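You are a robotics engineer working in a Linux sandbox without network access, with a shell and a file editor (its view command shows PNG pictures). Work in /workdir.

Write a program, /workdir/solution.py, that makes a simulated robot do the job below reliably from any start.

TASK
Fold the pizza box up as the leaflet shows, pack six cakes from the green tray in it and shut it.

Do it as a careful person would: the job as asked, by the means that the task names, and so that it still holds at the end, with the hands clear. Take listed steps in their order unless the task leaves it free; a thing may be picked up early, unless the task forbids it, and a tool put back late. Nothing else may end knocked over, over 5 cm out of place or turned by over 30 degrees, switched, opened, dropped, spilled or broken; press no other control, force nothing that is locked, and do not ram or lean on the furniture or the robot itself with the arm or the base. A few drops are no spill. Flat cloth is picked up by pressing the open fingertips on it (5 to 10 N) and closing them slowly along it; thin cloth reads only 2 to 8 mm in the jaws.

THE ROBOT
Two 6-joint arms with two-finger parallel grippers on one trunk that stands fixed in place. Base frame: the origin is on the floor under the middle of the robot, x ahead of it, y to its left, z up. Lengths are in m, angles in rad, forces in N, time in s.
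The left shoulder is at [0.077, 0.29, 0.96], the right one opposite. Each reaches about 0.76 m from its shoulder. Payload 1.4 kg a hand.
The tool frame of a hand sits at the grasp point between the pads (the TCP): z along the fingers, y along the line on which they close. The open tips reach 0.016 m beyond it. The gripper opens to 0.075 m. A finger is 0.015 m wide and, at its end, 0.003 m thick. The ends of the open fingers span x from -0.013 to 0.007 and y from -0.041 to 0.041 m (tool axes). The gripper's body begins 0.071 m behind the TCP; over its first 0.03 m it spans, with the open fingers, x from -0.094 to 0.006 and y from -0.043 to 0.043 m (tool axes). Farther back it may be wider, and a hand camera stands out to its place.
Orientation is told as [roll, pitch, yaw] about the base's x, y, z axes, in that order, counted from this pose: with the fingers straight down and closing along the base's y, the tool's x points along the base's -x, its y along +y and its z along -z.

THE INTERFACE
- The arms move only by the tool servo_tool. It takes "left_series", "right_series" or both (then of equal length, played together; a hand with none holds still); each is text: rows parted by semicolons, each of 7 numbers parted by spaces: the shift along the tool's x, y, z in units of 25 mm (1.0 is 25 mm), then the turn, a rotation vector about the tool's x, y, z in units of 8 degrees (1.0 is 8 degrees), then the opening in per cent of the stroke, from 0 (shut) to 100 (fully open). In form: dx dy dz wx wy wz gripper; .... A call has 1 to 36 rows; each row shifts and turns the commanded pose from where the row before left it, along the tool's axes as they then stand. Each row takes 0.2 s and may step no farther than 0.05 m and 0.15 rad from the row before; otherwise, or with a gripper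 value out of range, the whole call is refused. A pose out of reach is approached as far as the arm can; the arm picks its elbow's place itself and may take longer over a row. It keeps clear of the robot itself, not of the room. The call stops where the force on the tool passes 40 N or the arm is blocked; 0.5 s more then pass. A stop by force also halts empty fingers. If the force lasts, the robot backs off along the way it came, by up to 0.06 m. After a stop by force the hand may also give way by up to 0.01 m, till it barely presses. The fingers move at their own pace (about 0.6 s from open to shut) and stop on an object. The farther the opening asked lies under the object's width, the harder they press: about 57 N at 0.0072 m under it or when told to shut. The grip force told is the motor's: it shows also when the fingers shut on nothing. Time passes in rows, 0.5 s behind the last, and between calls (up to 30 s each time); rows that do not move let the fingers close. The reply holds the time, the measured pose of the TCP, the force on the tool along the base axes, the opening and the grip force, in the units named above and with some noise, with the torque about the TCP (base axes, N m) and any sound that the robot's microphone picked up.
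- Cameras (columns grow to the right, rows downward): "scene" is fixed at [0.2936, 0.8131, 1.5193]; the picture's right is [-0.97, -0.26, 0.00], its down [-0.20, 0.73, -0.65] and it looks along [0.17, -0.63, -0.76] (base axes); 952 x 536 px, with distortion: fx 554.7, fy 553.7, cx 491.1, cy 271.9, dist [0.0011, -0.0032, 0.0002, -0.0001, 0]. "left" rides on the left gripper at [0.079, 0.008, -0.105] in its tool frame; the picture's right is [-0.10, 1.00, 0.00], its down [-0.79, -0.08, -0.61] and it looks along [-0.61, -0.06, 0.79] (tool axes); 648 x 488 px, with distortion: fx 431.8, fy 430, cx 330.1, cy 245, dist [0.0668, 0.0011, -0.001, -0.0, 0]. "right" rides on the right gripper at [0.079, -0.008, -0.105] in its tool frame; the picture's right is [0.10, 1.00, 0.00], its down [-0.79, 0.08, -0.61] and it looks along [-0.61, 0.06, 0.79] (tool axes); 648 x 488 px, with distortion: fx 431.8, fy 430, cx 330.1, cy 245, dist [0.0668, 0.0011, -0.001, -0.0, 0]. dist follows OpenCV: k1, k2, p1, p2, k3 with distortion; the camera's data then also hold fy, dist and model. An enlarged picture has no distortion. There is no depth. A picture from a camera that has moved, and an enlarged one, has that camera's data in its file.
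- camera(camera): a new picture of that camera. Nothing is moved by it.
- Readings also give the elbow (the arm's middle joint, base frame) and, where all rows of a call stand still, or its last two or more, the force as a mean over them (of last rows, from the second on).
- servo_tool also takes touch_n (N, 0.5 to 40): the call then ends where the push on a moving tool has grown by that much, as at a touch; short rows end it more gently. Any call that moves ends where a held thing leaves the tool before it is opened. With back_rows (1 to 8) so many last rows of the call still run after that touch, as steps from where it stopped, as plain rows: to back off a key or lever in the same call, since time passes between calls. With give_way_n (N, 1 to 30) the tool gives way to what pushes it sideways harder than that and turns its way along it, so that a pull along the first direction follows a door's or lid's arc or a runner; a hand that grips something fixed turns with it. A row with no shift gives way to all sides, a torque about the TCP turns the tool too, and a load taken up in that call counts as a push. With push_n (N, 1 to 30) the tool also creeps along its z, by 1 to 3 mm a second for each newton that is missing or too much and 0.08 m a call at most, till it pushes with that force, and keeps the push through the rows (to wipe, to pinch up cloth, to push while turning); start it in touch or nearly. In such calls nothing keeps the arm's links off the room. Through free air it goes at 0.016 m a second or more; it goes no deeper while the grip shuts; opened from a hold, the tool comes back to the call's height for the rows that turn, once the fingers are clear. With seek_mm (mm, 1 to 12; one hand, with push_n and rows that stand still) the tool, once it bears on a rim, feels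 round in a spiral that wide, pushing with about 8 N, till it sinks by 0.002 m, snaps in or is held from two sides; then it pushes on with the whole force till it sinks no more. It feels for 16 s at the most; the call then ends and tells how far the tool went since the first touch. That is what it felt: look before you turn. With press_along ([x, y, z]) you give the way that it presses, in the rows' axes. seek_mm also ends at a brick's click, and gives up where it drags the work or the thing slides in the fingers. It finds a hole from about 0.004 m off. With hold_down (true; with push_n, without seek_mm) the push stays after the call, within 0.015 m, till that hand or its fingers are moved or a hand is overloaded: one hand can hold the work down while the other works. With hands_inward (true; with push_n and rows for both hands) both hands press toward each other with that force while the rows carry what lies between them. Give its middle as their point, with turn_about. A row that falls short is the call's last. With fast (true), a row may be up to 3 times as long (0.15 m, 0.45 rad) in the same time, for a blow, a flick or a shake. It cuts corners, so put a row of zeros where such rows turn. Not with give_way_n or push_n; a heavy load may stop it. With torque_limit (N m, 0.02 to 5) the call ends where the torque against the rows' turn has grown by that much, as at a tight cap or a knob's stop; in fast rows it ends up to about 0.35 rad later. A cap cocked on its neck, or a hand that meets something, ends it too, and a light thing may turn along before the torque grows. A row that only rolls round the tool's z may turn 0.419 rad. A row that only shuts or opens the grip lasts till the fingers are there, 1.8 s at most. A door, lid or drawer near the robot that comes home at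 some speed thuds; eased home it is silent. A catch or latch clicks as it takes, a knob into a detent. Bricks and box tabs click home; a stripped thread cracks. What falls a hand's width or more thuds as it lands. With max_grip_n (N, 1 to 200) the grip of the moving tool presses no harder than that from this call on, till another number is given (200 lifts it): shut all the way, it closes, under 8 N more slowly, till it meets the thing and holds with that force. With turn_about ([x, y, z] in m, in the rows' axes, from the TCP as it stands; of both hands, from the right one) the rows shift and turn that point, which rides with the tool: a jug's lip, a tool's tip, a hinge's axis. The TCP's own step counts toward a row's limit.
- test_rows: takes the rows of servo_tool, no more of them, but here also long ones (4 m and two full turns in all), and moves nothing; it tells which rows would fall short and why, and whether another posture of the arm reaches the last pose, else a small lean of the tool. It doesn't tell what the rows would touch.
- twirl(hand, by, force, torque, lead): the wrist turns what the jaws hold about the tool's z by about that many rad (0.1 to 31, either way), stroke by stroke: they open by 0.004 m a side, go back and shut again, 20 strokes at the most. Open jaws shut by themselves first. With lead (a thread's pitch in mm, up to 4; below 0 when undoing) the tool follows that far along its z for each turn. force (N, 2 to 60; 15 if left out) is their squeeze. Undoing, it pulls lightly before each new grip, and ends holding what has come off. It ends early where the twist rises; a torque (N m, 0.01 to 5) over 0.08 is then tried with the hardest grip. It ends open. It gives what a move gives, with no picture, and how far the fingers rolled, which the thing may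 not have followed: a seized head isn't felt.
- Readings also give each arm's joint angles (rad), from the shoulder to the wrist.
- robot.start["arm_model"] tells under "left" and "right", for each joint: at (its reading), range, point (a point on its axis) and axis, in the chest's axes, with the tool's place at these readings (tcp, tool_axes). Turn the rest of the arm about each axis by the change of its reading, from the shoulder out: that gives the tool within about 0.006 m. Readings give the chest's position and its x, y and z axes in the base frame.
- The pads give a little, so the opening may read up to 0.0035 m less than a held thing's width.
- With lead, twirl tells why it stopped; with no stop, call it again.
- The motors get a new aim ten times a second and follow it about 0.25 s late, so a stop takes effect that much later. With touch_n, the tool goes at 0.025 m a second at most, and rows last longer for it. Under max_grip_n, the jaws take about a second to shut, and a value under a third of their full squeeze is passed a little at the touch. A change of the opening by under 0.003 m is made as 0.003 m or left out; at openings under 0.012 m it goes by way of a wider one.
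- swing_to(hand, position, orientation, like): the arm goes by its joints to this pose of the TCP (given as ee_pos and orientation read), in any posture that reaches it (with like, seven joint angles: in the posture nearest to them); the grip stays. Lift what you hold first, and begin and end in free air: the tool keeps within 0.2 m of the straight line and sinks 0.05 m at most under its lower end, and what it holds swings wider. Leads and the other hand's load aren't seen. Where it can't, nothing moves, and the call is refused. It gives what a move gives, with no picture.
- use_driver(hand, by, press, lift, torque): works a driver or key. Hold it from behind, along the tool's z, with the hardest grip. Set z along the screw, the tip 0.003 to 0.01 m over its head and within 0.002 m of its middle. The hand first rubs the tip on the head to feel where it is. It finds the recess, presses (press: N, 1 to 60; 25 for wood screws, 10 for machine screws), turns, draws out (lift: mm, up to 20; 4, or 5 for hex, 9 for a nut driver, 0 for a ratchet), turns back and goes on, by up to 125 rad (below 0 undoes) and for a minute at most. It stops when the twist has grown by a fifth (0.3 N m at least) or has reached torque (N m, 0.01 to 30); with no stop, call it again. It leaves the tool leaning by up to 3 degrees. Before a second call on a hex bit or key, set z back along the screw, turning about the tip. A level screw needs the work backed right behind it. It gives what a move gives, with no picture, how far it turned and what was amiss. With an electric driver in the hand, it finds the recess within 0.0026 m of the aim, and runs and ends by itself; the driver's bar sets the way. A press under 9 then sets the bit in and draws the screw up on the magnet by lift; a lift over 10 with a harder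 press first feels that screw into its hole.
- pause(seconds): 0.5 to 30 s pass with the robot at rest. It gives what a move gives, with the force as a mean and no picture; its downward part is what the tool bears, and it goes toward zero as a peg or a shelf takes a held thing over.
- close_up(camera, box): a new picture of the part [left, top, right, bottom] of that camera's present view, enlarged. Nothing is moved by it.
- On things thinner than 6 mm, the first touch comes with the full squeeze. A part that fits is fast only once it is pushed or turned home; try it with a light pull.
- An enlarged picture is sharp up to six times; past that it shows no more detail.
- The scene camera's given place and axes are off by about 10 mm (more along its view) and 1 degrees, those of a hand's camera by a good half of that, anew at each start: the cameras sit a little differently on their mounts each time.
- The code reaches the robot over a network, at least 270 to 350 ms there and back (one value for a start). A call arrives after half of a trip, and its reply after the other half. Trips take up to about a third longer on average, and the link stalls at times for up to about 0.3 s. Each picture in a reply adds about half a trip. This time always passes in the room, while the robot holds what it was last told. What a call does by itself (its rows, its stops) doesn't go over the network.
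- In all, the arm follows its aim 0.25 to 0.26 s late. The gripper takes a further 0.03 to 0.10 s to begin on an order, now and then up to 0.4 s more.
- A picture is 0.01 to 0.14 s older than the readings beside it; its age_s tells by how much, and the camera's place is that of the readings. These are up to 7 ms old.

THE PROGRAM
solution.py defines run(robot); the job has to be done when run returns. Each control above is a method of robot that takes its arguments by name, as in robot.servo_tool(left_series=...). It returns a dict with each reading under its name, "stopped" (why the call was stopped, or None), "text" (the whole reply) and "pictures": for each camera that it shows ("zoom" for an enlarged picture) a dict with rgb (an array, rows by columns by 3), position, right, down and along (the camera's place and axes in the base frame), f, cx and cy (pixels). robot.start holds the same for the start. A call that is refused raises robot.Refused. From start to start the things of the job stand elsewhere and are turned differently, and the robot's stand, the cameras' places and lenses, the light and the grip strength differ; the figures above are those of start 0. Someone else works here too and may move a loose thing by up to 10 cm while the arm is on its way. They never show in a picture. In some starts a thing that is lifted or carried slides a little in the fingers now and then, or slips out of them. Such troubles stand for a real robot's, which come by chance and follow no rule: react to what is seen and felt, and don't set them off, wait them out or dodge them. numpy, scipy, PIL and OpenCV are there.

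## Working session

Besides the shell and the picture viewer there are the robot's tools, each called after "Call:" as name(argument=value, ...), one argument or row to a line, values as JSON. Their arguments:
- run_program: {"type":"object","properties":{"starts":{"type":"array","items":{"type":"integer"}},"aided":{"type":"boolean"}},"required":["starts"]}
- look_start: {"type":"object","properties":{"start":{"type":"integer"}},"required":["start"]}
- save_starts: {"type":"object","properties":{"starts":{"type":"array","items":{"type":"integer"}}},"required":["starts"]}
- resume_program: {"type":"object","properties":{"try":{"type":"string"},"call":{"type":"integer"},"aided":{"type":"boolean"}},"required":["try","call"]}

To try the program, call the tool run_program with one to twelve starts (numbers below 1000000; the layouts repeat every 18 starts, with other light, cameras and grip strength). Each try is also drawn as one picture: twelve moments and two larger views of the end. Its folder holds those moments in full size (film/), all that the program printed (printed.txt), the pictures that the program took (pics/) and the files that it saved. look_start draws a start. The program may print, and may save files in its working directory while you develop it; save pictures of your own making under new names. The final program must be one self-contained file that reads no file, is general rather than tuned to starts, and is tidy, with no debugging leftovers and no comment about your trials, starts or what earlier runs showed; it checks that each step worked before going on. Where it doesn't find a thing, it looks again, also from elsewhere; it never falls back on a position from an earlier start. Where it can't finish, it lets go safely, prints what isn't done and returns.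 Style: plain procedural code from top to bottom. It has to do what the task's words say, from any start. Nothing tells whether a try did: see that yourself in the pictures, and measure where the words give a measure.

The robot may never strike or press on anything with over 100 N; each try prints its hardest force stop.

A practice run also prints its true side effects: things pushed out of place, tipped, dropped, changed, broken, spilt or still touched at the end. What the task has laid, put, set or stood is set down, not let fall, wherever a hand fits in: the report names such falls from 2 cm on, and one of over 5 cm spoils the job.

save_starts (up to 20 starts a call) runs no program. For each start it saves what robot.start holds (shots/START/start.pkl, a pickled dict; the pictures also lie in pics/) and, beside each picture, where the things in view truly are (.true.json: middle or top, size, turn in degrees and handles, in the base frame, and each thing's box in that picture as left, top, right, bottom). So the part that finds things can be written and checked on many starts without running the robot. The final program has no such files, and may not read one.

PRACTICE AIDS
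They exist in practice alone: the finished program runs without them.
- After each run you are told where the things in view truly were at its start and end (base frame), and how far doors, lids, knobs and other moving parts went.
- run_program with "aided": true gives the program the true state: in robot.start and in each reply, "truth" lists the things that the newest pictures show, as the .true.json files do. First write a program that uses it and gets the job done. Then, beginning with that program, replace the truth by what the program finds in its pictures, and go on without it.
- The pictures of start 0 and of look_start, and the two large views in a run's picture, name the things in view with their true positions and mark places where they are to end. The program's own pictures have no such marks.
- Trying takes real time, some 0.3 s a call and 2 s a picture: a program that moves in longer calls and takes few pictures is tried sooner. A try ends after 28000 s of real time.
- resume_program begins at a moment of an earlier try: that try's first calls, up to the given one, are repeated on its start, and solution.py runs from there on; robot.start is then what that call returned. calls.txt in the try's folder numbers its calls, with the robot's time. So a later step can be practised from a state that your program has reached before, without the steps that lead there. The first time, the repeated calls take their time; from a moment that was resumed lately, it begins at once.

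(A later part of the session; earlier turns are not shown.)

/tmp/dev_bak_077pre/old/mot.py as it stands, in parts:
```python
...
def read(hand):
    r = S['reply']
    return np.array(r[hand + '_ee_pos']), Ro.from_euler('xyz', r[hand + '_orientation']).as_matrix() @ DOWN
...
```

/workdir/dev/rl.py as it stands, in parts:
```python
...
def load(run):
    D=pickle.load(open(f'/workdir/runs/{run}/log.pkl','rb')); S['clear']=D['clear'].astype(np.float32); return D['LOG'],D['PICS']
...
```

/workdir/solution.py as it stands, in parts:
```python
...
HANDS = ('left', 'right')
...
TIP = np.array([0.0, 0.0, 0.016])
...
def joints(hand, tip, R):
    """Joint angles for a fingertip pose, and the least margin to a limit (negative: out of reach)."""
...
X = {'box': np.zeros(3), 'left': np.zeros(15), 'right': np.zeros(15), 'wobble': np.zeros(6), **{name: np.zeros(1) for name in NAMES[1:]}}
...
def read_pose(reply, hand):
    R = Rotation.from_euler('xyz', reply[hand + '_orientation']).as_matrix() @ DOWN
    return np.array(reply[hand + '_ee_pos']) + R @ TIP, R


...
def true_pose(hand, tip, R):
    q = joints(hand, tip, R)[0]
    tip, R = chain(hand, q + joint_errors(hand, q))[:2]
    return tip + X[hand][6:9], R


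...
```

```bash
cd /workdir; cat dev/mot.py dev/act.py
```

```text
# The robot's last reply, what each hand was last told, and what is known of the work place.
S = {'left end': 0.63, 'clear': np.ones(GRID.shape[:2]), 'edge': 0.1, 'cakes': [], 'clicks': 0, 'tries': 0}
FRICTION = np.array([0.0035, 0.015, 0.011, 0.012, 0.009, 0.008])
FLEX = np.array([0.0005, 0.0005, 0.00025])


class Trouble(Exception):
    pass


def pose(tip, R, grip=0.0, push=(0, 0, 0), twist=(0, 0, 0)):
    """What a hand is to do: fingertip place, axes, opening (m), and the force and torque it is to exert."""
    return np.array(tip, float), R, grip, np.array([*push, *twist], float)


def measured(hand):
    return true_pose(hand, *read_pose(S['reply'], hand))


def resync(hand, grip):
    S['aim', hand] = pose(*measured(hand), grip)
    S['sent', hand] = read_pose(S['reply'], hand)
    S['slack', hand], S['trim', hand], S['unsure', hand] = np.zeros(6), np.zeros(3), 1.0


def take_stock(hand, reply):
    """Rows are steps from the commanded pose, which a stop changes; an arm at rest in free air shows where that pose now is."""
    sent, read = (joints(hand, *p)[0] for p in (S['sent', hand], read_pose(reply, hand)))
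    S['sent', hand] = chain(hand, sent + S['unsure', hand] * (read + S['slack', hand] - sent))[:2]
    S['unsure', hand] = max(0.2, S['unsure', hand] / 2)


def begin(robot):
    S['robot'], S['reply'] = robot, robot.start
    for hand in HANDS:
        resync(hand, min(0.075, robot.start[hand + '_grip_width']))


def readings(hand, aim):
    """The joint readings at which the hand truly is at this pose, and their margin to a limit."""
    q, margin = joints(hand, aim[0] - X[hand][6:9], aim[1])
    q = q - joint_errors(hand, q)
    return q, min(margin + 0.1, joints(hand, *chain(hand, q)[:2])[1])


def strained(hand, aim, slack=0.0):
    """The pose to ask of the soft arm so that it comes to `aim` and pushes as wanted there."""
    q = readings(hand, (aim[0] + FLEX * aim[3][:3], aim[1]))[0]
    tip, _, points, axes = chain(hand, q)
    torque = np.cross(axes, tip - points) @ aim[3][:3] + axes @ aim[3][3:]
    return pose(*chain(hand, q + torque / STIFFNESS + slack)[:2], aim[2])


def command(hand, aim):
    moved = readings(hand, aim)[0] - readings(hand, S['aim', hand])[0]
    S['slack', hand] = np.clip(S['slack', hand] + 3 * moved, -FRICTION, FRICTION)
    return strained(hand, (aim[0] + S['trim', hand], *aim[1:]), S['slack', hand])[:2]


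def between(a, b, step, turn):
    w = Rotation.from_matrix(a[1].T @ b[1]).as_rotvec()
    n = int(np.ceil(max(1e-6, np.linalg.norm(b[0] - a[0]) / step, np.linalg.norm(w) / turn, np.linalg.norm(b[3][:3] - a[3][:3]) / 3)))
    return [(a[0] + (b[0] - a[0]) * k, a[1] @ Rotation.from_rotvec(w * k).as_matrix(), a[2] + (b[2] - a[2]) * k, a[3] + (b[3] - a[3]) * k)
            for k in np.arange(1, n + 1) / n]


def through(hand, poses, step=0.03, turn=0.1):
    poses = [S['aim', hand], *poses]
    return [p for a, b in zip(poses, poses[1:]) for p in between(a, b, step, turn)]


def row(hand, aim):
    (a, A), (b, B) = S['sent', hand], command(hand, aim)
    shift = A.T @ (b - B @ TIP - a + A @ TIP)
    turn = Rotation.from_matrix(A.T @ B).as_rotvec()
    part = min(1.0, 0.049 / max(np.linalg.norm(shift), 1e-9), 0.148 / max(np.linalg.norm(turn), 1e-9))
    B = A @ Rotation.from_rotvec(turn * part).as_matrix()
    S['sent', hand], S['aim', hand] = (a - A @ TIP + A @ shift * part + B @ TIP, B), aim
    return ' '.join('%.5f' % x for x in [*shift * part / 0.025, *np.degrees(turn * part) / 8, np.clip(aim[2] / 0.00075, 0, 100)])


def play(paths, carrying=False, again=True, **options):
    """Runs the hands along their lists of poses, while a hand that has none keeps up its push."""
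    paths = {hand: paths.get(hand, [S['aim', hand]]) for hand in HANDS if hand in paths or S['aim', hand][3].any()}
    n = max(len(path) for path in paths.values())
    paths = {hand: path + path[-1:] * (n - len(path)) for hand, path in paths.items()}
    check(paths)  #D
    series = {hand + '_series': ';'.join(row(hand, aim) for aim in path[:36]) for hand, path in paths.items()}
    reply = S['reply'] = S['robot'].servo_tool(**series, **options)
    S['clicks'] += reply['text'].count('click')
    log()  #D
    astray = [hand for hand in HANDS if reply['stopped'] or hand + ' hand out of reach' in reply['text']]
    for hand in astray:
        resync(hand, S['aim', hand][2])
    slipped = re.search(r'row (\d+).*left the tool', reply['stopped'] or '')
    if reply['stopped'] and (carrying or not slipped):
        raise Trouble(reply['stopped'])
    done = int(slipped[1]) - 1 if slipped else min(n - bool(astray and again), 36)
    if done < n:
        play({hand: path[done:done + 1] * 2 * bool(astray) + path[done:] for hand, path in paths.items()}, carrying, not astray, **options)


def go(hand, *poses, step=0.03, turn=0.1, wait=0, **options):
    play({hand: through(hand, poses, step, turn) + [poses[-1]] * wait}, **options)


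def settle(hand, *poses, **options):
    """Goes through these poses in free air and from then on makes up for what the soft arm lies off the last."""
    go(hand, *poses, wait=2, **options)
    S['trim', hand] = np.clip(S['trim', hand] + poses[-1][0] - measured(hand)[0], -0.015, 0.015)


FINGER_BALLS = [(-0.003, 0.003, -0.006, 0.006), (-0.012, 0.007, -0.03, 0.011), (-0.012, 0.012, -0.062, 0.016), (-0.04, 0.01, -0.062, 0.014),
                (-0.072, 0.01, -0.075, 0.013), (-0.01, 0.025, -0.095, 0.018), (-0.075, 0.025, -0.095, 0.018)]
HAND_BALLS = [(x, y, -0.105, 0.021) for x in (-0.014, -0.074) for y in (-0.024, 0.024)] + [
    (-0.044, 0, -0.135, 0.032), (-0.044, 0, -0.17, 0.034), (0.087, 0, -0.13, 0.024), (0.04, 0, -0.135, 0.01)]


def spheres(hand, aim):
    """Balls (x, y, z, radius) that cover the arm at this pose, from the fingertips to the shoulder."""
    tip, R, gap = aim[:3]
    _, _, points, axes = chain(hand, joints(hand, tip, R)[0])
    balls = np.array([(x, side * (y + gap / 2), z, r) for x, y, z, r in FINGER_BALLS for side in (-1, 1)] + HAND_BALLS)
    balls[:, :3] = tip + balls[:, :3] @ R.T
    arm = [points[4] + axes[4] * 0.05 * np.sign(axes[4] @ (points[1] - points[0] + UP * 0.02))]
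    arm += [points[k] + (points[k - 1] - points[k]) * (i + 1) / n for k, n in ((4, 2), (3, 6), (2, 6)) for i in range(n)]
    return np.vstack([balls, np.c_[arm, [0.048] + [0.036] * 14]])


def claimed(hand, aim):
    """The balls where the robot takes the arm to be when it is sent to this pose."""
    return spheres(hand, strained(hand, aim))


def apart(a, b):
    return (cdist(a[:, :3], b[:, :3]) - a[:, 3:] - b[:, 3]).min()


def off_card(balls, frames=None):
    turns, shifts = frames or panel_frames()
    local = np.einsum('kji,nkj->nki', turns, balls[:, None, :3] - shifts)
    return (np.linalg.norm(local - np.clip(local, *BOUNDS), axis=2) - balls[:, 3:]).min()


def off_room(balls):
    """The room that the balls leave to the trunk and the arms' mounts on it, which the robot keeps even its fingers well off,
    to the left end of the work place and to the leaflet, which leans back."""
    x, y, z, radius = np.minimum(balls[:-8], [9, 9, 9, 0.036]).T
    trunk = np.linalg.norm(np.maximum([x - 0.164, abs(y) - 0.43, z - 0.86], 0), axis=0)
    mounts = np.linalg.norm([x - 0.06, abs(y) - 0.3, np.maximum(z - 0.96, 0)], axis=0) - 0.064
    leaflet = sample(S['clear'], (balls[None, :-8, :2] - GRID[0, 0, :2]) / CELL)[0] + 0.25 * (z - TABLE)
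    return min((np.minimum(trunk, mounts) - np.maximum(radius, 0.02 * (radius > 0))).min(), (np.minimum(leaflet, S['left end'] - y) - radius).min())


def taken(hand, aim):
    """The balls of an arm at this pose, together with those of the pose that it is sent to for it."""
    return np.vstack([claimed(hand, aim), spheres(hand, aim)])


def leeway(hand, aim):
    return min(off_room(spheres(hand, aim)), off_room(claimed(hand, aim)))


GAZE = unit([-0.36, 0.0, 0.93])
EYE = np.array([0.079, 0.0, -0.121])
OPEN = 0.075
SHOTS = {'left': [(0, -0.09, 0, 0, 15), (0.06, -0.06, -85, 0, 25), (-0.06, 0.04, -85, 0, -15), (0, 0.11, 0, 30, 0), (0, 0.06, 0, -30, 0),
                  (0.06, 0.2, 85, 0, 25), (-0.06, 0.1, 85, 0, -15), (0, 0.26, 0, 0, 0)],
         'right': [(0, -0.12, 0, 0, 15), (-0.06, -0.09, -70, 0, 10), (-0.06, -0.04, 70, 0, 10), (0, -0.04, 0, 25, 10), (0, -0.06, 0, -25, 10),
                   (-0.04, -0.12, 0, 0, -15), (0, 0.04, 0, 0, 25)]}
PARK = {'left': np.array([0.24, 0.5, 0.98]), 'right': np.array([0.26, -0.42, 0.94])}


def facing(x):
    """Axes of an upright tool whose x points this way."""
    return np.array([unit(x), cross(-UP, unit(x)), -UP]).T


def outward(hand, point):
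    return unit((point - SHOULDER[hand]) * [1, 1, 0])


def best(options):
    """The option with the highest merit, which comes first in each. On a further try a near rival may win."""
    if not (options := list(options)):
        raise Trouble('no arm reaches there')
    return max(options, key=lambda option: option[0] + 0.003 * S['tries'] * np.random.randn())


def margin(hand, *poses):
    return min(readings(hand, aim)[1] for aim in poses)


def eased(hand, aim, pivot=None, limit=60):
    """The pose, leaned toward the shoulder about its tip or a pivot as far as the arm needs to reach it."""
    pivot = aim[0] if pivot is None else pivot
    turns = (rot(cross(outward(hand, aim[0]), UP), lean) for lean in range(0, limit + 1, 2))
    poses = ((pivot + T @ (aim[0] - pivot), T @ aim[1], *aim[2:]) for T in turns)
    return next((p for p in poses if margin(hand, p) > 0.05), aim)


def viewing(hand, point, R, distance=0.3):
    return eased(hand, pose(point - R @ (EYE + GAZE * distance), R, OPEN), point)


def other(hand):
    return HANDS[hand == 'left']


def raised(hand, aim, height):
    return eased(hand, pose([*aim[0][:2], max(aim[0][2], TABLE + height)], aim[1], aim[2]))


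def parked(hand):
    return pose(PARK[hand], facing(-outward(hand, PARK[hand])), S['aim', hand][2])


def route(hand, aim):
    """A way through free air to this pose, and the room that it leaves beyond what is needed."""
    start, rest, frames = pose(*S['aim', hand][:3]), taken(other(hand), S['aim', other(hand)]), panel_frames()

    def room(p):
        balls, told = spheres(hand, p), claimed(hand, p)
        return np.array([apart(told, rest) - 0.04, off_card(balls, frames) - 0.025, min(off_room(balls), off_room(told)) - 0.015,
                         (balls[:, 2] - balls[:, 3]).min() - TABLE - 0.05, margin(hand, p) * 0.1])

    excused = np.minimum(np.minimum(room(start), room(aim)) - 0.003, 0)
    best = -np.inf, None
    for stops in [[]] + [[raised(hand, p, height) for p in (start, aim)] for height in (0.15, 0.22, 0.3)] + [
            [raised(hand, start, height), parked(hand), raised(hand, aim, height)] for height in (0.1, 0.3)]:
        q = [joints(hand, *p[:2])[0] for p in [start, *stops, aim]]
        way = [pose(*chain(hand, a + (b - a) * k)[:2], aim[2]) for a, b in zip(q, q[1:])
               for k in np.linspace(0, 1, 2 + int(np.linalg.norm((b - a) * [1.3, 1.3, 1, 1, 1, 1]) / 0.13))[1:]]
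        best = max(best, (min((room(p) - excused).min() for p in way), way), key=lambda option: option[0])
        if best[0] >= 0:
            break
    return best[::-1]


def park(hand):
    S['trim', hand] = np.zeros(3)
    go(hand, *route(hand, parked(hand))[0], step=0.045, turn=0.145)


def make_room(hand, aim, needed=False):
    """Parks the other arm if it is idle and in the way of this pose."""
    idle = S['aim', other(hand)]
    if not idle[3].any() and (needed or apart(claimed(hand, aim), claimed(other(hand), idle)) < 0.033):
        park(other(hand))


def travel(hand, aim, *then, **options):
    """Goes to a pose through free air, and on through further poses in straight lines."""
    make_room(hand, aim, route(hand, aim)[1] < 0)
    way, room = route(hand, aim)
    S['trim', hand] = np.zeros(3)
    if room < -0.005: note('TIGHT route', hand, round(room * 1000))  #D
    go(hand, *way, *then, step=0.045, turn=0.145, **options)


def picture(name):
    reply = {**S['reply'], **S['robot'].camera(camera=name)}
    logpic(name, reply)  #D
    if name in HANDS:
        take_stock(name, reply)
    return reply


def snap(name):
    reply = picture(name)
    return view_of(name, reply['pictures'][name], reply)


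def overview(hand, point, back, distance):
    """A picture of this point from above, taken from farther off where the card is in the way, or an arm that holds it."""
    def merit(aim):
        return min(apart(taken(hand, aim), taken(other(hand), rest)), 0.05) * rest[3].any() + min(off_card(spheres(hand, aim)), 0.03) + min(margin(hand, aim), 0)

    out, rest = outward(hand, point), S['aim', other(hand)]
    travel(hand, max((viewing(hand, point + [0, aside, 0], rot(out, -300 * aside) @ rot(cross(out, UP), back) @ facing(-out), distance + more)
                      for aside in (0, 0.03, 0.06, 0.09, 0.12) for more in (0, 0.025, 0.05, 0.075)), key=merit), wait=1)
    return snap(hand)


def survey(hand, pairs, ends):
    """Calibrates an arm from pictures of the flat blank."""
    replies = []
    for u, v, roll, sideways, back in SHOTS[hand]:
        point = on_box(u, v)
        out = outward(hand, point)
        aims = (viewing(hand, point, rot(out, sideways * k) @ rot(cross(out, UP), 5 + (back - 5) * k) @ rot(UP, roll) @ facing(-out)) for k in (1, 0.6, 0.2))
        if aim := next((aim for aim in aims if leeway(hand, aim) > 0.02 and margin(hand, aim) > 0.03), None):
            travel(hand, aim, wait=1)
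            replies.append(picture(hand))
    views = calibrate(hand, replies, pairs, ends)
    for hand in HANDS:
        S['calibrated', hand], S['aim', hand] = X[hand], pose(*measured(hand), OPEN)
    return views


def get_bearings():
    """Finds the blank, the leaflet and the table's edge, and calibrates both arms."""
    pictures = [view_of(name, S['reply']['pictures'][name], S['reply']) for name in ('scene', 'left')]
    for y in (0.2, 0.05, 0.35):
        if any(map(find_box, pictures)):
            S['left end'] = max(0.63, X['box'][1] + 0.47)
            find_leaflet(pictures[0])
            pairs, ends = [], []
            if (views := survey('left', pairs, ends)) and survey('right', pairs, ends):
                park('right')
                park('left')
                if MOCK: return mock_bearings()  #D
                find_edge(views)
                scene = snap('scene')
                refine([scene], {'wobble': WOBBLE * 8}, (20, 12, 6, 3))
                if support(scene) > 0.7:
                    find_leaflet(scene)
                X['wobble'] = np.zeros(6)
                bearings_info()  #D
                return
        park('right')
        view = overview('left', np.array([0.4, y, TABLE]), 10, 0.42)
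        park('left')
        pictures = [snap('scene'), view]
    raise Trouble('the flat box was not found')


def inspect(*hinges, hands=HANDS[::-1], guesses=({},)):
    """Looks at the box from above, finds it anew and measures these hinges."""
    for back, distance in (15, 0.36), (0, 0.44), (30, 0.4):
        middle = placed(RIM, RIM_PANEL)[np.isin(RIM_PANEL, [0, *map(NAMES.index, hinges)])].mean(0)
        views = [overview(hand, middle - 0.02 * outward(hand, middle), back, distance) for hand in hands]
        if MOCK: return  #D
        found = locate(views, hinges, guesses)
        found = compare(hinges, found)  #D
        X.update({hand: S['calibrated', hand] for hand in hands})
        if found:
            return
    raise Trouble('the box was lost from sight')


def look(*hands):
    """A last look from just over the work."""
    if MOCK: return  #D
    views = [snap(hand) for hand in hands]
    X.update({hand: S['calibrated', hand] for hand in hands})
    fit(views, [], np.array([0.003, 0.003, 0.02]), (10, 6, 3))
    if look_info(views): return  #D
    if support(*views) < 0.42:
        raise Trouble('the box is not where it was')


def note_cakes(view):
    """Brings the list of cakes up to date where this view shows the table."""
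    found = cakes_in(view)
    if MOCK: return mock_cakes(view)  #D
    cakes_info(view, found)  #D
    for cake in S['cakes']:
        shown = sample(view['open'], project(view, cake + CUBE[None] * [0.02, 0.02, 0] + UP * 0.028)).all()
        if not shown and all(np.linalg.norm(cake - fresh) > 0.04 for fresh in found):
            found.append(cake)
    S['cakes'] = found


def find_cakes():
    """Looks over the table to the right of the box, and farther round, till six cakes are known."""
    for shift in (0, 0), (0, 0), (-0.09, 0), (0.07, -0.08), (0.07, 0.1), (-0.05, -0.14), (-0.05, 0.18):
        loose = [cake for cake in S['cakes'] if np.linalg.norm(cake - on_box(0, 0)) > 0.13]
        middle = np.mean(loose, 0) if loose else np.array([0.42, max(X['box'][1] - 0.36, -0.25), TABLE])
        point = np.clip(middle + [*shift, 0], [0.3, -0.35, 0], [0.6, 0.2, 1])
        note_cakes(overview('right', point, 10, 0.4))
        if len(S['cakes']) == 6:
            return
    raise Trouble('six cakes were not found')
```

```bash
cd /workdir; cat dev/rl.py dev/kin.py; grep -h -B3 "was blocked" runs/07[4-7]_start*/dbg.txt | grep -v "^TROUBLE" | cut -c1-200 | head -70
```

```text
"""exec after solution.py: load(run) -> LOG, PICS; at(run, text) restores the state of that stage"""
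import pickle,numpy as np
def load(run):
    D=pickle.load(open(f'/workdir/runs/{run}/log.pkl','rb')); S['clear']=D['clear'].astype(np.float32); return D['LOG'],D['PICS']
def restore(entry):
    St,Xs=copy.deepcopy(entry[-2:]); S.update(St); X.update(Xs)
import itertools
import re
import numpy as np
import cv2
from scipy.optimize import least_squares
from scipy.spatial.distance import cdist
from scipy.spatial.transform import Rotation

HANDS = ('left', 'right')
SHOULDER = {'left': np.array([0.06, 0.3, 0.96]), 'right': np.array([0.06, -0.3, 0.96])}
UP = np.array([0.0, 0.0, 1.0])
DOWN = np.diag([-1.0, 1.0, -1.0])
TIP = np.array([0.0, 0.0, 0.016])
WRIST = np.array([-0.0441, 0.0, -0.1825])
STIFFNESS = np.array([80.0, 80.0, 80.0, 10.0, 10.0, 10.0])


def turned(vector):
    return cv2.Rodrigues(np.asarray(vector, float))[0]


def rot(axis, degrees):
    return turned(unit(axis) * np.radians(degrees))


def cross(a, b):
    return np.array([a[1] * b[2] - a[2] * b[1], a[2] * b[0] - a[0] * b[2], a[0] * b[1] - a[1] * b[0]])


def unit(v):
    return np.asarray(v, float) / np.linalg.norm(v)


def joints(hand, tip, R):
    """Joint angles for a fingertip pose, and the least margin to a limit (negative: out of reach)."""
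    w = tip + R @ WRIST - SHOULDER[hand]
    turn = np.arctan2(w[1], w[0])
    out = np.array([np.cos(turn), np.sin(turn), 0.0])
    pitch = np.arctan2(R[:, 2] @ out, R[2, 2]) % (2 * np.pi)
    swing = np.arcsin(np.clip(R[:, 2] @ cross(UP, out), -1, 1))
    axis = np.sin(pitch) * UP - np.cos(pitch) * out
    roll = np.arctan2(axis @ R[:, 1], -axis @ R[:, 0])
    r, h = w @ out - 0.02 - 0.074 * np.sin(pitch), w[2] - 0.074 * np.cos(pitch)
    span = np.hypot(r, h)
    bend = np.arccos(np.clip((span ** 2 - 0.264 ** 2 - 0.2522 ** 2) / (2 * 0.264 * 0.2522), -1, 1))
    lift = np.arctan2(r, h) - np.arctan2(0.2522 * np.sin(bend), 0.264 + 0.2522 * np.cos(bend))
    elbow = bend + 0.2405
    wrist = pitch - lift - elbow
    margin = min(2.059 - lift, 3.054 - elbow, 1.535 - abs(wrist), 1.535 - abs(swing), 2.059 - abs(roll), (0.5162 - span) * 8)
    return np.array([turn, lift, elbow, wrist, swing, roll]), margin


def chain(hand, q):
    """Fingertip pose, joint places and joint axes for the given joint angles."""
    out = np.array([np.cos(q[0]), np.sin(q[0]), 0.0])
    side = cross(UP, out)
    points = [SHOULDER[hand], SHOULDER[hand] + 0.02 * out]
    for length, angle in [(0.264, q[1]), (0.2522, q[1] + q[2] - 0.2405), (0.074, q[1] + q[2] + q[3])]:
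        along = np.sin(angle) * out + np.cos(angle) * UP
        points.append(points[-1] + length * along)
    axis = cross(along, side)
    z = np.cos(q[4]) * along + np.sin(q[4]) * side
    x = -np.cos(q[5]) * axis + np.sin(q[5]) * cross(axis, z)
    R = np.array([x, cross(z, x), z]).T
    return points[-1] - R @ WRIST, R, np.array(points + points[-1:]), np.array([UP, side, side, side, axis, z])
  look 0.86 [60, 158] err [1.  0.2 0.6] [ 0.3 -0.1  0.1] [ 0.5 -1.1 -1.9]
grip t=854 box 481,326,-9/0 NBE=0 NS=92 FFE=83 | [-100   54   30] d[-1 -1 -2] r[0 0 1] F[-1  0  2] g2
tipped t=858 box 479,307,-10/41 FW=41 NBE=-2 NFE=88 | [-99   4 113] d[1 1 1] r[1 0 0] F[ 0  3 -3] g2
  >> stopped in row 12 (right hand): the arm was blocked; the commanded pose is now the measured one
--
  seen [382. 232.  -3.] err [ 0.5 -0.7  0.2] 
plan 0.36 left [-0.015, -1.0, 0.0, -1.0] room14/23 m0.32 | hold [119 -60] lean40 m0.37 apart82 card13 F-9
  look 0.77 [111, 75] err [ 0.8 -1.1  0. ] [-0.2 -0.4  0.3] [0.8 1.1 1.1]
  >> stopped in row 3 (right hand): the arm was blocked (hand on something outside); the commanded pose is now the measured one
--
AGAIN folding the far side
plan 0.36 left [-0.015, -1.0, 0.0, -1.0] room14/23 m0.32 | hold [119 -60] lean40 m0.36 apart82 card14 F-9
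  look 0.79 [130, 87] err [1.4 0.4 0.2] [ 0.2 -0.4  0.9] [1.1 0.6 1.3]
  >> stopped in row 8 (right hand): the arm was blocked (hand on something outside); the commanded pose is now the measured one
--
AGAIN folding the far side
plan 0.36 left [-0.015, -1.0, 0.0, -1.0] room14/23 m0.31 | hold [119 -60] lean40 m0.36 apart82 card14 F-9
  look 0.83 [131, 85] err [1.7 0.2 0.1] [ 0.4 -0.4  1. ] [0.5 1.3 1.3]
  >> stopped in row 8 (right hand): the arm was blocked (hand on something outside); the commanded pose is now the measured one
--
AGAIN folding the far side
plan 0.36 left [-0.015, -1.0, -6.0, -1.0] room14/23 m0.21 | hold [119 -60] lean40 m0.36 apart70 card14 F-9
  look 0.74 [152, 90] err [ 1.6  0.4 -0. ] [ 0.4 -0.1  0.7] [0.7 0.7 1. ]
  >> stopped in row 8 (right hand): the arm was blocked (hand on something outside); the commanded pose is now the measured one
--
=== bring [390. 285.  17.] 0.118 -> 0.032 try 0 t=417 call 139 real 460 cpu 37
plan 0.58 left [0.0] room102/89 m0.79 | hold [ 20 -20] lean42 m0.18 apart125 card9 F-8
  look 0.93 [86, 99] err [-1.6 -0.3  0.7] [-1.2 -1.1  0.2] [-0.5  0.2 -0.5]
  >> stopped in row 18 (right hand): the arm was blocked (hand on something outside); the commanded pose is now the measured one
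--
plan 0.33 left ['near front ear', 0.0, 140.0, 92.0] room48/143 m0.36 | hold [  30 -170] lean42 m0.34 apart74 card16 F-11
  look 0.84 [78, 204] err [-2.8 -1.   0.1] [ 0.   2.  -1.7] [-0.3 -0.   0.7]
grip t=487 box 397,286,21/2 NFE=-44 | [-120 -104   29] d[ 0 -1  0] r[0 0 0] F[1 1 2] g2
  >> stopped in row 36 (right hand): the arm was blocked; the commanded pose is now the measured one
--
  look 0.90 [111, 202] err [-2.8  0.8  0.1] [-0.9 -0.1  0.1] [-0.9  0.7 -0.3]
grip t=868 box 380,353,8/0 FW=0 FBE=-8 FS=79 FFE=77 | [107  57  22] d[ 0  2 -9] r[ 1  1 -1] F[ 1 -1  0] g2
tipped t=872 box 382,334,8/41 FW=41 FBE=-6 FS=83 NFE=83 FFE=79 BW=-2 NS=87 | [107   7 108] d[ 0  4 -3] r[ 2  1 -2] F[ 4  2 -2] g2
  >> stopped in row 12 (right hand): the arm was blocked; the commanded pose is now the measured one
--
freed [209  27] F[-1  1] t=1535 
swept [-75 169] F[-1  1] t=1541 
grasped 0.0 [-20 133] F[0 0] t=1546 box 411,193,-9/0 
  >> stopped in row 17 (right hand): the arm was blocked; the commanded pose is now the measured one
--
swept [-70 169] F[1 0] t=1619 BW=12 L=103
grasped 2.0 [-16 137] F[0 1] t=1624 box 413,197,-9/0 L=95 BW=4
lid t=1629 box 414,198,-10/0 L=43 BW=69 FBE=88 | [ 14  54 172] d[-1  0  1] r[ 1  1 -1] F[ 0  3 -3] g2 | [-19  25   3] d[0 5 0] r[ 0 -1  1] F[-3 -6 15] g0
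  >> stopped in row 9 (right hand): the arm was blocked; the commanded pose is now the measured one
```

```bash
cd /workdir; cat > /tmp/blk.py <<'E'
import glob,sys
exec(open('/workdir/solution.py').read()); exec(open('/workdir/dev/rl.py').read())
rows=[]
for run in sorted(glob.glob('runs/07[4-7]_start*')):
    try: L,P=load(run[5:])
    except Exception as e: continue
    prev=None
    for r,a,b in L:
        if 'sent' not in r: continue
        for i,h in enumerate(HANDS):
            F=r['aims'][i][3]
            blocked = r['stopped'] and 'blocked' in r['stopped'] and h in r['stopped']
            if (np.linalg.norm(F[:3])>5 and not r['stopped']) or blocked:
                s=r['sent'][i]; m=read_pose(r,h)
                dq=joints(h,*s)[0]-joints(h,*m)[0]
                d=np.linalg.norm((s[0]-s[1]@TIP)-(m[0]-m[1]@TIP)); rr=Rotation.from_matrix(s[1].T@m[1]).magnitude()
                pd=None
                if prev is not None:
                    s0=prev['sent'][i]; m0=read_pose(prev,h)
                    pd=(np.linalg.norm((s0[0]-s0[1]@TIP)-(m0[0]-m0[1]@TIP)),Rotation.from_matrix(s0[1].T@m0[1]).magnitude())
                rows.append((bool(blocked),run[5:],h,r['call'],d,rr,dq,F[:3],pd,r['stopped'],r[h+'_wrist_force']))
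        prev=r
ok=[x for x in rows if not x[0]]
print(len(ok)); 
print('d',np.percentile([x[4] for x in ok],[50,90,99,100]),'r',np.percentile([x[5] for x in ok],[50,90,99,100]))
print('dq',np.abs([x[6] for x in ok]).max(0).round(3))
for x in sorted(ok,key=lambda x:-x[4])[:6]+sorted(ok,key=lambda x:-x[5])[:6]: print(x[1:4],'%.3f %.3f'%x[4:6],x[6].round(2),x[7].round(0))
print()
for x in rows:
    if x[0]: print(x[1:4],'%.3f %.3f'%x[4:6],x[6].round(2),x[7].round(0),np.round(x[8],3),x[9][11:18],np.round(x[10]))
E
python3 /tmp/blk.py
```

```text
3325
d [0.05511354 0.1000719  0.10957725 0.12591106] r [0.13753993 0.25657773 0.29936596 0.34118956]
dq [0.069 0.17  0.171 0.25  0.298 0.076]
('076_start1', 'left', -381) 0.126 0.331 [-0.01  0.15  0.07 -0.08  0.3  -0.01] [  0.   0. -18.]
('076_start1', 'left', -382) 0.125 0.330 [-0.01  0.15  0.07 -0.08  0.3  -0.  ] [  0.   0. -18.]
('077_start14', 'right', -97) 0.114 0.295 [ 0.01  0.09  0.06  0.14  0.   -0.02] [-3.  0. -9.]
('077_start1', 'left', -106) 0.113 0.299 [-0.01  0.13  0.09  0.08  0.04  0.  ] [ -3.  -1. -18.]
('077_start1', 'left', -102) 0.113 0.297 [-0.01  0.13  0.09  0.08  0.04  0.  ] [ -3.  -1. -18.]
('077_start1', 'left', -107) 0.112 0.299 [-0.01  0.13  0.09  0.08  0.04  0.  ] [ -3.  -1. -18.]
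('076_start14', 'left', -122) 0.112 0.341 [-0.01  0.12  0.07  0.12  0.16  0.02] [ -3.  -0. -18.]
('076_start14', 'left', -121) 0.112 0.341 [-0.01  0.12  0.07  0.12  0.16  0.02] [ -3.  -0. -18.]
('076_start14', 'left', -120) 0.111 0.338 [-0.01  0.12  0.07  0.12  0.16  0.02] [ -3.  -0. -18.]
('076_start14', 'left', -119) 0.111 0.337 [-0.01  0.12  0.07  0.11  0.16  0.02] [ -3.  -0. -18.]
('076_start14', 'left', -118) 0.111 0.337 [-0.01  0.12  0.07  0.11  0.16  0.02] [ -3.  -0. -18.]
('076_start14', 'left', -117) 0.111 0.335 [-0.01  0.12  0.07  0.11  0.15  0.02] [ -3.  -0. -18.]

('077_start1', 'right', -298) 0.111 0.298 [ 0.    0.08  0.05  0.14 -0.05  0.03] [ 0.  0. -8.] [0.1  0.26] row 12  [-0. -0.  0.]
('077_start14', 'right', -98) 0.126 0.331 [ 0.02  0.1   0.06  0.17  0.   -0.02] [-3.  0. -9.] [0.114 0.295] row 3 ( [-0. -1.  1.]
('077_start14', 'right', -113) 0.128 0.345 [ 0.02  0.1   0.06  0.19 -0.   -0.02] [-3.  0. -9.] [0.005 0.007] row 8 ( [ 0. -0.  0.]
('077_start14', 'right', -128) 0.127 0.346 [ 0.02  0.1   0.06  0.19 -0.01 -0.03] [-3.  0. -9.] [0.001 0.005] row 8 ( [ 0. -1. -1.]
('077_start14', 'right', -143) 0.127 0.342 [ 0.02  0.09  0.06  0.18  0.   -0.02] [-3.  0. -9.] [0.003 0.012] row 8 ( [-0.  0. -0.]
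('077_start8', 'right', -148) 0.095 0.279 [-0.02  0.04  0.06  0.17 -0.03 -0.04] [ 0. -3. -6.] [0.075 0.173] row 18  [0. 0. 1.]
('077_start8', 'right', -166) 0.120 0.339 [-0.    0.1   0.06  0.19 -0.09 -0.03] [  0.   0. -11.] [0.105 0.257] row 36  [ 0. -1. -0.]
('077_start8', 'right', -287) 0.113 0.280 [ 0.01  0.1   0.05  0.13 -0.05 -0.02] [ 0.  0. -9.] [0.103 0.243] row 12  [1. 0. 0.]
('077_start8', 'right', -494) 0.102 0.300 [0.01 0.06 0.05 0.17 0.1  0.03] [  0.   3. -10.] [0.091 0.254] row 17  [-0.  1. -0.]
('077_start8', 'right', -523) 0.097 0.249 [0.01 0.08 0.04 0.11 0.08 0.03] [  0.   3. -10.] [0.085 0.205] row 9 ( [ 0. -1.  1.]
```

```bash
cd /workdir; cat > /tmp/blk2.py <<'E'
import glob,sys
exec(open('/workdir/solution.py').read()); exec(open('/workdir/dev/rl.py').read())
for run,calls in (('077_start14',range(95,100)),('077_start14',range(112,115)),('077_start1',range(295,300)),('077_start8',range(163,168)),('077_start8',range(520,525))):
    L,P=load(run)
    for r,a,b in L:
        if 'sent' in r and -r['call'] in calls:
            X.update(r['X']); h='right'; s=r['sent'][1]; m=read_pose(r,h); aim=r['aims'][1]
            print(run,r['call'],'t%.1f'%r['time'],'sent q',joints(h,*s)[0].round(2),'m%.2f'%joints(h,*s)[1],'read',np.round(r['right_joint angles'],2),'tip-aim',np.round((true_pose(h,*m)[0]-aim[0])*1000),'aimF',aim[3][:3].round(0),'F',np.round(r['right_wrist_force']),r['stopped'] and r['stopped'][11:20], 'sent tip',s[0].round(3))
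            if r['stopped'] and r['call']==-98: print(r['text'])
E
python3 /tmp/blk2.py | cut -c1-260
```

```text
077_start14 -96 t256.5 sent q [0.73 1.14 1.1  0.19 0.11 1.02] m0.38 read [0.73 1.12 0.   1.1  0.2  1.47 1.02] tip-aim [-2.  2.  1.] aimF [0. 0. 0.] F [-3. -2.  1.] None sent tip [0.495 0.164 0.757]
077_start14 -97 t258.9 sent q [0.75 1.25 1.16 0.33 0.11 1.  ] m0.43 read [0.73 1.16 0.   1.1  0.18 1.47 1.02] tip-aim [-8.  0. -5.] aimF [-3.  0. -9.] F [-0. -5. 13.] None sent tip [0.429 0.118 0.659]
077_start14 -98 t260.8 sent q [0.75 1.25 1.16 0.33 0.11 1.  ] m0.43 read [0.73 1.15 0.   1.1  0.15 1.46 1.02] tip-aim [-1.  4.  4.] aimF [-3.  0. -9.] F [-0. -1.  1.] row 3 (ri sent tip [0.429 0.118 0.659]
time: 260.8
left_ee_pos: [0.2593, 0.2246, 0.777]
left_orientation: [-0.086, 0.052, 1.608]
left_wrist_force: [-0.1, -1.3, 0.3]
left_wrist_torque: [0.0, -0.02, 0.0]
left_grip_width: 0.0696
left_grip_force: 0.0
left_joint angles: [0.129, 0.065, 0.0, 2.726, 0.257, 1.534, 1.74]
left_elbow: [0.0971, 0.2948, 1.223]
right_ee_pos: [0.4934, 0.1595, 0.7684]
right_orientation: [0.691, -0.285, -0.358]
right_wrist_force: [-0.3, -0.7, 0.8]
right_wrist_torque: [0.06, -0.04, -0.05]
right_grip_width: 0.0
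right_grip_force: 42.4
right_joint angles: [0.728, 1.152, 0.0, 1.105, 0.152, 1.464, 1.023]
right_elbow: [0.255, -0.1259, 1.0671]
left joints allow a turn about the tool's z of: [3.491, -0.175]
right joints allow a turn about the tool's z of: [1.047, -3.142]
chest position: [0.0, -0.0002, 0.9599]
chest axes: [[1.0, 0.0, 0.0], [0.0, 1.0, 0.0], [0.0, 0.0, 1.0]]
stops so far: 1
stopped in row 3 (right hand): the arm was blocked (hand on something outside); the commanded pose is now the measured one
077_start14 -99 t262.6 sent q [0.73 1.15 1.1  0.15 0.11 1.02] m0.38 read [0.73 1.15 0.   1.1  0.14 1.46 1.02] tip-aim [-0.  3.  2.] aimF [0. 0. 0.] F [-1. -0.  1.] None sent tip [0.5   0.168 0.757]
077_start14 -112 t299.1 sent q [0.73 1.15 1.09 0.2  0.11 1.03] m0.37 read [0.73 1.14 0.   1.09 0.21 1.47 1.02] tip-aim [-4. -1. -7.] aimF [0. 0. 0.] F [1. 1. 0.] None sent tip [0.495 0.166 0.757]
077_start14 -113 t302.0 sent q [0.75 1.26 1.15 0.33 0.11 1.  ] m0.42 read [0.73 1.16 0.   1.1  0.14 1.46 1.03] tip-aim [1. 5. 5.] aimF [-3.  0. -9.] F [ 0. -0.  0.] row 8 (ri sent tip [0.429 0.12  0.659]
077_start14 -114 t304.2 sent q [0.73 1.16 1.1  0.14 0.11 1.03] m0.37 read [0.73 1.16 0.   1.09 0.14 1.45 1.03] tip-aim [-1.  2.  1.] aimF [0. 0. 0.] F [-1. -0.  1.] None sent tip [0.502 0.171 0.757]
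077_start1 -295 t851.8 sent q [ 0.82  1.34  1.03  0.36  0.56 -1.83] m0.23 read [ 0.82  1.26  0.    0.98  0.25  0.97 -1.86] tip-aim [-2. -0. -3.] aimF [ 0.  0. -8.] F [-3. -4. 12.] None sent tip [0.425 0.185 0.663]
077_start1 -296 t854.1 sent q [ 0.82  1.34  1.03  0.36  0.56 -1.83] m0.23 read [ 0.82  1.26  0.    0.98  0.25  0.97 -1.86] tip-aim [-2.  0. -3.] aimF [ 0.  0. -8.] F [-2. -3. 10.] None sent tip [0.425 0.185 0.663]
077_start1 -297 t857.9 sent q [ 0.82  1.34  1.03  0.36  0.56 -1.83] m0.23 read [ 0.82  1.26  0.    0.98  0.24  0.97 -1.86] tip-aim [-2.  1. -3.] aimF [ 0.  0. -8.] F [-3. -4. 11.] None sent tip [0.425 0.185 0.663]
077_start1 -298 t861.6 sent q [ 0.82  1.34  1.03  0.36  0.56 -1.83] m0.23 read [ 0.82  1.26  0.    0.98  0.21  0.96 -1.86] tip-aim [1. 6. 5.] aimF [ 0.  0. -8.] F [-0. -0.  0.] row 12 (r sent tip [0.425 0.185 0.663]
077_start1 -299 t863.6 sent q [ 0.82  1.26  0.98  0.22  0.62 -1.86] m0.20 read [ 0.82  1.26  0.    0.97  0.21  0.95 -1.86] tip-aim [2. 3. 4.] aimF [0. 0. 0.] F [-1.  0.  1.] None sent tip [0.463 0.238 0.756]
077_start8 -163 t483.3 sent q [0.67 1.27 1.12 0.37 0.3  0.28] m0.39 read [0.67 1.17 0.   1.06 0.27 1.21 0.3 ] tip-aim [-3. -0. -1.] aimF [  0.   0. -11.] F [-2. -1. 14.] None sent tip [0.437 0.086 0.658]
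077_start8 -164 t485.1 sent q [0.67 1.27 1.12 0.37 0.3  0.28] m0.39 read [0.67 1.17 0.   1.06 0.27 1.21 0.3 ] tip-aim [-3. -0. -1.] aimF [  0.   0. -11.] F [-2. -2. 14.] None sent tip [0.437 0.086 0.658]
077_start8 -165 t487.2 sent q [0.67 1.27 1.12 0.37 0.3  0.28] m0.39 read [0.67 1.17 0.   1.06 0.27 1.21 0.3 ] tip-aim [-3. -0. -1.] aimF [  0.   0. -11.] F [-2. -1. 14.] None sent tip [0.437 0.086 0.658]
077_start8 -166 t495.8 sent q [0.67 1.27 1.12 0.37 0.3  0.28] m0.39 read [0.68 1.18 0.   1.06 0.19 1.18 0.31] tip-aim [ 5. 15.  7.] aimF [  0.   0. -11.] F [ 0. -1. -0.] row 36 (r sent tip [0.437 0.086 0.658]
077_start8 -167 t497.8 sent q [0.68 1.17 1.06 0.19 0.39 0.31] m0.34 read [0.68 1.18 0.   1.06 0.21 1.18 0.31] tip-aim [-1. -1. -0.] aimF [0. 0. 0.] F [-0. -0.  1.] None sent tip [0.491 0.15  0.751]
077_start8 -520 t1629.4 sent q [ 1.06  1.18  1.27  0.2   0.03 -0.95] m0.54 read [ 1.06  1.1   0.    1.23  0.12  1.59 -0.97] tip-aim [ 0.  5. -0.] aimF [  0.   3. -10.] F [-4. -6. 15.] None sent tip [0.36  0.179 0.669]
077_start8 -523 t1644.2 sent q [ 1.06  1.18  1.27  0.2   0.03 -0.95] m0.54 read [ 1.05  1.1   0.    1.23  0.09  1.61 -0.97] tip-aim [8. 9. 8.] aimF [  0.   3. -10.] F [ 0. -1.  1.] row 9 (ri sent tip [0.36  0.179 0.669]
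077_start8 -524 t1646.2 sent q [ 1.05  1.1   1.23  0.09 -0.04 -0.97] m0.50 read [ 1.05  1.1   0.    1.23  0.08  1.62 -0.97] tip-aim [1. 1. 2.] aimF [0. 0. 0.] F [ 1. -1.  2.] None sent tip [0.407 0.22  0.747]
```

```bash
cd /workdir; cat >> /tmp/blk.py <<'E'
print('----')
seen=set()
for x in sorted(ok,key=lambda x:-abs(x[6][3]))[:150]:
    k=(x[1],x[2],round(x[3]/8))
    if k in seen: continue
    seen.add(k); print(x[1:4],'%.3f %.3f'%x[4:6],x[6].round(2),x[7].round(0),np.round(x[10]))
print('right hand only')
seen=set()
for x in sorted([x for x in ok if x[2]=='right'],key=lambda x:-x[4])[:90]:
    k=(x[1],x[2],round(x[3]/8))
    if k in seen: continue
    seen.add(k); print(x[1:4],'%.3f %.3f'%x[4:6],x[6].round(2),x[7].round(0),np.round(x[10]))
E
python3 /tmp/blk.py | awk '/----/{f=1} f'; grep -h "^plan" runs/07[67]_start*/dbg.txt | grep -o "lean[0-9]* .*" | awk '{print $1,$NF}' | sort | uniq -c | awk '$2>"lean34" && length($2)==6' | tr '\n' ';'
```

```text
----
('076_start1', 'right', -122) 0.100 0.293 [-0.06  0.1   0.01 -0.25 -0.22 -0.07] [  5.   2. -14.] [-11.  -3.  19.]
('077_start9', 'left', -402) 0.055 0.146 [-0.01  0.08  0.02 -0.22  0.06  0.04] [  0.  -2. -18.] [ 0.  4. 21.]
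('077_start9', 'left', -405) 0.055 0.146 [-0.01  0.08  0.02 -0.22  0.06  0.04] [  0.  -2. -18.] [-2.  3. 21.]
('077_start9', 'left', -395) 0.055 0.142 [-0.01  0.09  0.02 -0.22  0.06  0.04] [  0.  -2. -18.] [-1.  4. 21.]
('076_start8', 'right', -137) 0.110 0.306 [-0.07  0.1   0.01 -0.21 -0.25 -0.08] [  5.   2. -14.] [-13.  -5.  20.]
('077_start1', 'left', -401) 0.061 0.080 [-0.01  0.1   0.05 -0.19  0.05  0.03] [ -0.  -2. -18.] [ 1.  2. 21.]
('077_start1', 'left', -406) 0.061 0.082 [-0.01  0.1   0.05 -0.18  0.05  0.04] [ -0.  -2. -18.] [ 3.  1. 23.]
('076_start9', 'left', -426) 0.067 0.161 [-0.    0.08  0.03 -0.18  0.15 -0.03] [  0.   0. -18.] [-2.  0. 18.]
('076_start9', 'left', -428) 0.067 0.161 [-0.    0.08  0.03 -0.18  0.15 -0.03] [  0.   0. -18.] [-1. -1. 18.]
('076_start9', 'left', -420) 0.067 0.162 [-0.    0.08  0.03 -0.18  0.15 -0.03] [  0.   0. -18.] [-4. -1. 18.]
('076_start9', 'left', -390) 0.069 0.167 [-0.    0.09  0.03 -0.18  0.16 -0.02] [  0.   0. -18.] [-3. -1. 17.]
('076_start9', 'left', -365) 0.070 0.165 [-0.    0.09  0.03 -0.18  0.15 -0.02] [  0.   0. -18.] [-1.  0. 18.]
('076_start9', 'left', -363) 0.070 0.167 [-0.    0.09  0.03 -0.18  0.16 -0.02] [  0.   0. -18.] [-0.  0. 17.]
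('076_start9', 'left', -397) 0.069 0.167 [-0.    0.09  0.03 -0.18  0.16 -0.02] [  0.   0. -18.] [-2. -0. 19.]
('077_start1', 'left', -395) 0.061 0.078 [-0.    0.1   0.04 -0.18  0.04  0.04] [ -0.  -2. -18.] [ 1.  2. 22.]
('077_start9', 'right', -295) 0.081 0.259 [-0.02  0.02  0.06  0.17 -0.04  0.01] [ 0. -3. -6.] [1. 5. 8.]
('077_start17', 'left', -328) 0.036 0.080 [-0.01  0.08  0.05 -0.17  0.05  0.02] [  0.  -2. -18.] [-1.  3. 24.]
('077_start17', 'left', -322) 0.036 0.078 [-0.01  0.08  0.05 -0.17  0.04  0.01] [  0.  -2. -18.] [-1.  4. 24.]
('077_start9', 'left', -212) 0.042 0.157 [ 0.    0.03 -0.01 -0.17 -0.03  0.03] [ 3.  1. -6.] [-7. -1.  9.]
('077_start15', 'left', -467) 0.049 0.116 [-0.01  0.09  0.03 -0.17  0.09  0.04] [  1.  -2. -18.] [-0.  3. 23.]
('077_start17', 'left', -404) 0.042 0.091 [-0.01  0.08  0.04 -0.16  0.07  0.02] [  1.  -2. -18.] [-1.  2. 23.]
('077_start9', 'left', -145) 0.057 0.213 [-0.01  0.02  0.03  0.16 -0.01  0.02] [-6. -1. -2.] [10.  2.  0.]
('077_start17', 'left', -405) 0.042 0.092 [-0.01  0.08  0.04 -0.16  0.07  0.03] [  1.  -2. -18.] [-1.  3. 23.]
('077_start17', 'left', -236) 0.044 0.153 [-0.02  0.04 -0.02 -0.16 -0.04  0.02] [ 3.  2. -6.] [-6. -2.  9.]
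('077_start17', 'left', -415) 0.042 0.097 [-0.01  0.08  0.04 -0.16  0.07  0.03] [  1.  -2. -18.] [-2.  2. 23.]
('076_start3', 'left', -282) 0.043 0.093 [-0.01  0.08  0.04 -0.16  0.07  0.03] [  0.  -2. -18.] [-1.  2. 22.]
('077_start17', 'left', -144) 0.056 0.211 [-0.01  0.02  0.03  0.16 -0.01  0.02] [-6. -1. -2.] [9. 2. 2.]
('076_start3', 'left', -239) 0.046 0.084 [-0.01  0.09  0.05 -0.16  0.07  0.02] [  0.  -2. -18.] [ 1.  2. 23.]
('077_start8', 'left', -126) 0.059 0.221 [-0.01  0.02  0.04  0.16 -0.04 -0.04] [-6. -2. -2.] [8. 3. 1.]
('076_start3', 'left', -284) 0.043 0.094 [-0.01  0.08  0.04 -0.16  0.07  0.03] [  0.  -2. -18.] [ 0.  2. 22.]
('076_start3', 'left', -270) 0.044 0.089 [-0.01  0.08  0.04 -0.16  0.07  0.03] [  0.  -2. -18.] [-1.  2. 22.]
('076_start3', 'left', -226) 0.047 0.078 [-0.01  0.09  0.05 -0.16  0.06  0.02] [  0.  -2. -18.] [ 0.  3. 23.]
('076_start3', 'left', -230) 0.047 0.081 [-0.01  0.09  0.05 -0.16  0.07  0.02] [  0.  -2. -18.] [ 0.  2. 23.]
('077_start9', 'left', -213) 0.038 0.143 [ 0.    0.03 -0.01 -0.16 -0.03  0.03] [ 3.  1. -6.] [-6. -2.  8.]
('076_start14', 'left', -100) 0.053 0.206 [-0.    0.02  0.03  0.16  0.02  0.02] [-6. -0. -2.] [5. 1. 1.]
('077_start15', 'right', -388) 0.054 0.160 [ 0.    0.12 -0.11  0.16 -0.01 -0.  ] [-0.  0. -7.] [-0.  0.  3.]
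('077_start15', 'left', -383) 0.053 0.056 [-0.01  0.1   0.04 -0.16  0.04 -0.03] [  1.  -2. -18.] [-2.  2. 23.]
('077_start15', 'left', -389) 0.053 0.055 [-0.01  0.1   0.04 -0.15  0.05 -0.03] [  1.  -2. -18.] [-1.  1. 22.]
('076_start3', 'left', -267) 0.043 0.086 [-0.01  0.09  0.04 -0.15  0.07  0.02] [  0.  -2. -18.] [-1.  2. 22.]
('077_start15', 'left', -396) 0.053 0.057 [-0.01  0.1   0.04 -0.15  0.05 -0.03] [  1.  -2. -18.] [-2.  2. 23.]
('077_start9', 'left', -86) 0.045 0.176 [-0.01 -0.    0.02  0.15 -0.02  0.02] [-5. -1. -2.] [8. 2. 0.]
('076_start8', 'left', -66) 0.055 0.205 [-0.01  0.02  0.03  0.15 -0.01  0.02] [-6. -2. -2.] [ 5.  2. -0.]
right hand only
('077_start14', 'right', -97) 0.114 0.295 [ 0.01  0.09  0.06  0.14  0.   -0.02] [-3.  0. -9.] [-0. -5. 13.]
('077_start9', 'right', -257) 0.112 0.301 [ 0.01  0.07  0.12  0.09 -0.12 -0.03] [  0.   0. -14.] [-1. -4. 22.]
('077_start17', 'right', -169) 0.111 0.318 [-0.01  0.1   0.06  0.13 -0.16 -0.04] [  0.   0. -16.] [ 1.  4. 14.]
('076_start8', 'right', -137) 0.110 0.306 [-0.07  0.1   0.01 -0.21 -0.25 -0.08] [  5.   2. -14.] [-13.  -5.  20.]
('077_start8', 'right', -465) 0.109 0.304 [0.01 0.1  0.06 0.14 0.02 0.01] [  0.   0. -13.] [-1. -2. 16.]
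('077_start1', 'right', -187) 0.109 0.292 [-0.01  0.1   0.07  0.1  -0.15 -0.04] [  0.   0. -14.] [ 1.  3. 12.]
('077_start0', 'right', -247) 0.108 0.306 [-0.01  0.1   0.06  0.14  0.01  0.02] [  0.   0. -14.] [-2. -1. 16.]
('077_start1', 'right', -190) 0.108 0.288 [-0.    0.1   0.07  0.09 -0.15 -0.04] [  0.   0. -14.] [ 0.  1. 14.]
('077_start17', 'right', -172) 0.107 0.299 [-0.    0.1   0.06  0.11 -0.16 -0.05] [  0.   0. -16.] [ 2.  1. 16.]
('077_start1', 'right', -207) 0.106 0.255 [ 0.    0.12  0.05  0.07 -0.1  -0.02] [  0.   0. -13.] [ 2. -0. 16.]
('077_start1', 'right', -214) 0.106 0.259 [ 0.    0.12  0.05  0.08 -0.11 -0.02] [  0.   0. -13.] [ 2. -0. 17.]
('076_start8', 'right', -391) 0.105 0.268 [0.   0.12 0.06 0.08 0.02 0.01] [  0.   0. -14.] [-1. -0. 18.]
('076_start0', 'right', -410) 0.105 0.289 [ 0.    0.12  0.08  0.08 -0.02 -0.01] [  0.   0. -18.] [ 1.  0. 19.]
('077_start15', 'right', -183) 0.105 0.283 [-0.01  0.1   0.05  0.13 -0.07 -0.03] [  0.   0. -12.] [ 2.  2. 10.]
('076_start0', 'right', -413) 0.105 0.287 [ 0.    0.12  0.08  0.08 -0.02 -0.01] [  0.   0. -18.] [ 0.  0. 20.]
('077_start15', 'right', -188) 0.105 0.284 [-0.01  0.1   0.04  0.14 -0.07 -0.03] [  0.   0. -12.] [ 1.  2. 12.]
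('077_start8', 'right', -165) 0.105 0.257 [ 0.    0.1   0.06  0.1  -0.06 -0.02] [  0.   0. -11.] [-2. -1. 14.]
('077_start8', 'right', -163) 0.105 0.259 [ 0.    0.1   0.05  0.1  -0.06 -0.02] [  0.   0. -11.] [-2. -1. 14.]
('077_start8', 'right', -224) 0.105 0.252 [ 0.    0.1   0.06  0.09 -0.07 -0.01] [  0.   0. -11.] [-2. -3. 15.]
('077_start8', 'right', -436) 0.104 0.262 [ 0.    0.12  0.06  0.08 -0.08 -0.02] [  0.   0. -14.] [-1. -2. 18.]
('077_start8', 'right', -218) 0.104 0.250 [ 0.    0.1   0.06  0.09 -0.06 -0.01] [  0.   0. -11.] [-2. -3. 13.]
('077_start8', 'right', -437) 0.104 0.261 [ 0.    0.11  0.06  0.08 -0.08 -0.02] [  0.   0. -14.] [-1. -1. 17.]
('076_start9', 'right', -276) 0.104 0.248 [ 0.    0.12  0.06  0.02 -0.16 -0.04] [  0.   0. -15.] [-1. -2. 18.]
('076_start9', 'right', -277) 0.104 0.248 [ 0.    0.12  0.06  0.02 -0.16 -0.04] [  0.   0. -15.] [-2. -3. 18.]
('077_start8', 'right', -457) 0.104 0.270 [-0.    0.11  0.06  0.09 -0.01  0.01] [  0.   0. -13.] [-1. -2. 19.]
('076_start8', 'right', -254) 0.104 0.254 [ 0.    0.11  0.05  0.1  -0.07 -0.02] [  0.   0. -11.] [-2. -3. 15.]
('076_start8', 'right', -245) 0.104 0.251 [-0.    0.11  0.05  0.1  -0.06 -0.02] [  0.   0. -11.] [-1. -1. 14.]
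('076_start8', 'right', -244) 0.103 0.253 [ 0.    0.11  0.04  0.1  -0.06 -0.02] [  0.   0. -11.] [ 0. -0. 13.]
('077_start15', 'right', -203) 0.103 0.256 [ 0.    0.09  0.05  0.11 -0.05 -0.02] [ 0.  0. -9.] [ 2.  2. 12.]
('077_start8', 'right', -285) 0.103 0.244 [ 0.    0.1   0.05  0.1  -0.03 -0.01] [ 0.  0. -9.] [-1. -2. 13.]
      7 lean40 F-10;      2 lean40 F-11;      1 lean40 F-13;      9 lean40 F-14;     12 lean40 F-15;      2 lean40 F-16;      7 lean40 F-18;      5 lean40 F-8;     10 lean40 F-9;      1 lean42 F-10;      6 lean42 F-11;      2 lean42 F-12;      2 lean42 F-7;      1 lean42 F-8;      1 lean42 F-9;      1 lean48 F-13;      3 lean48 F-8;
```

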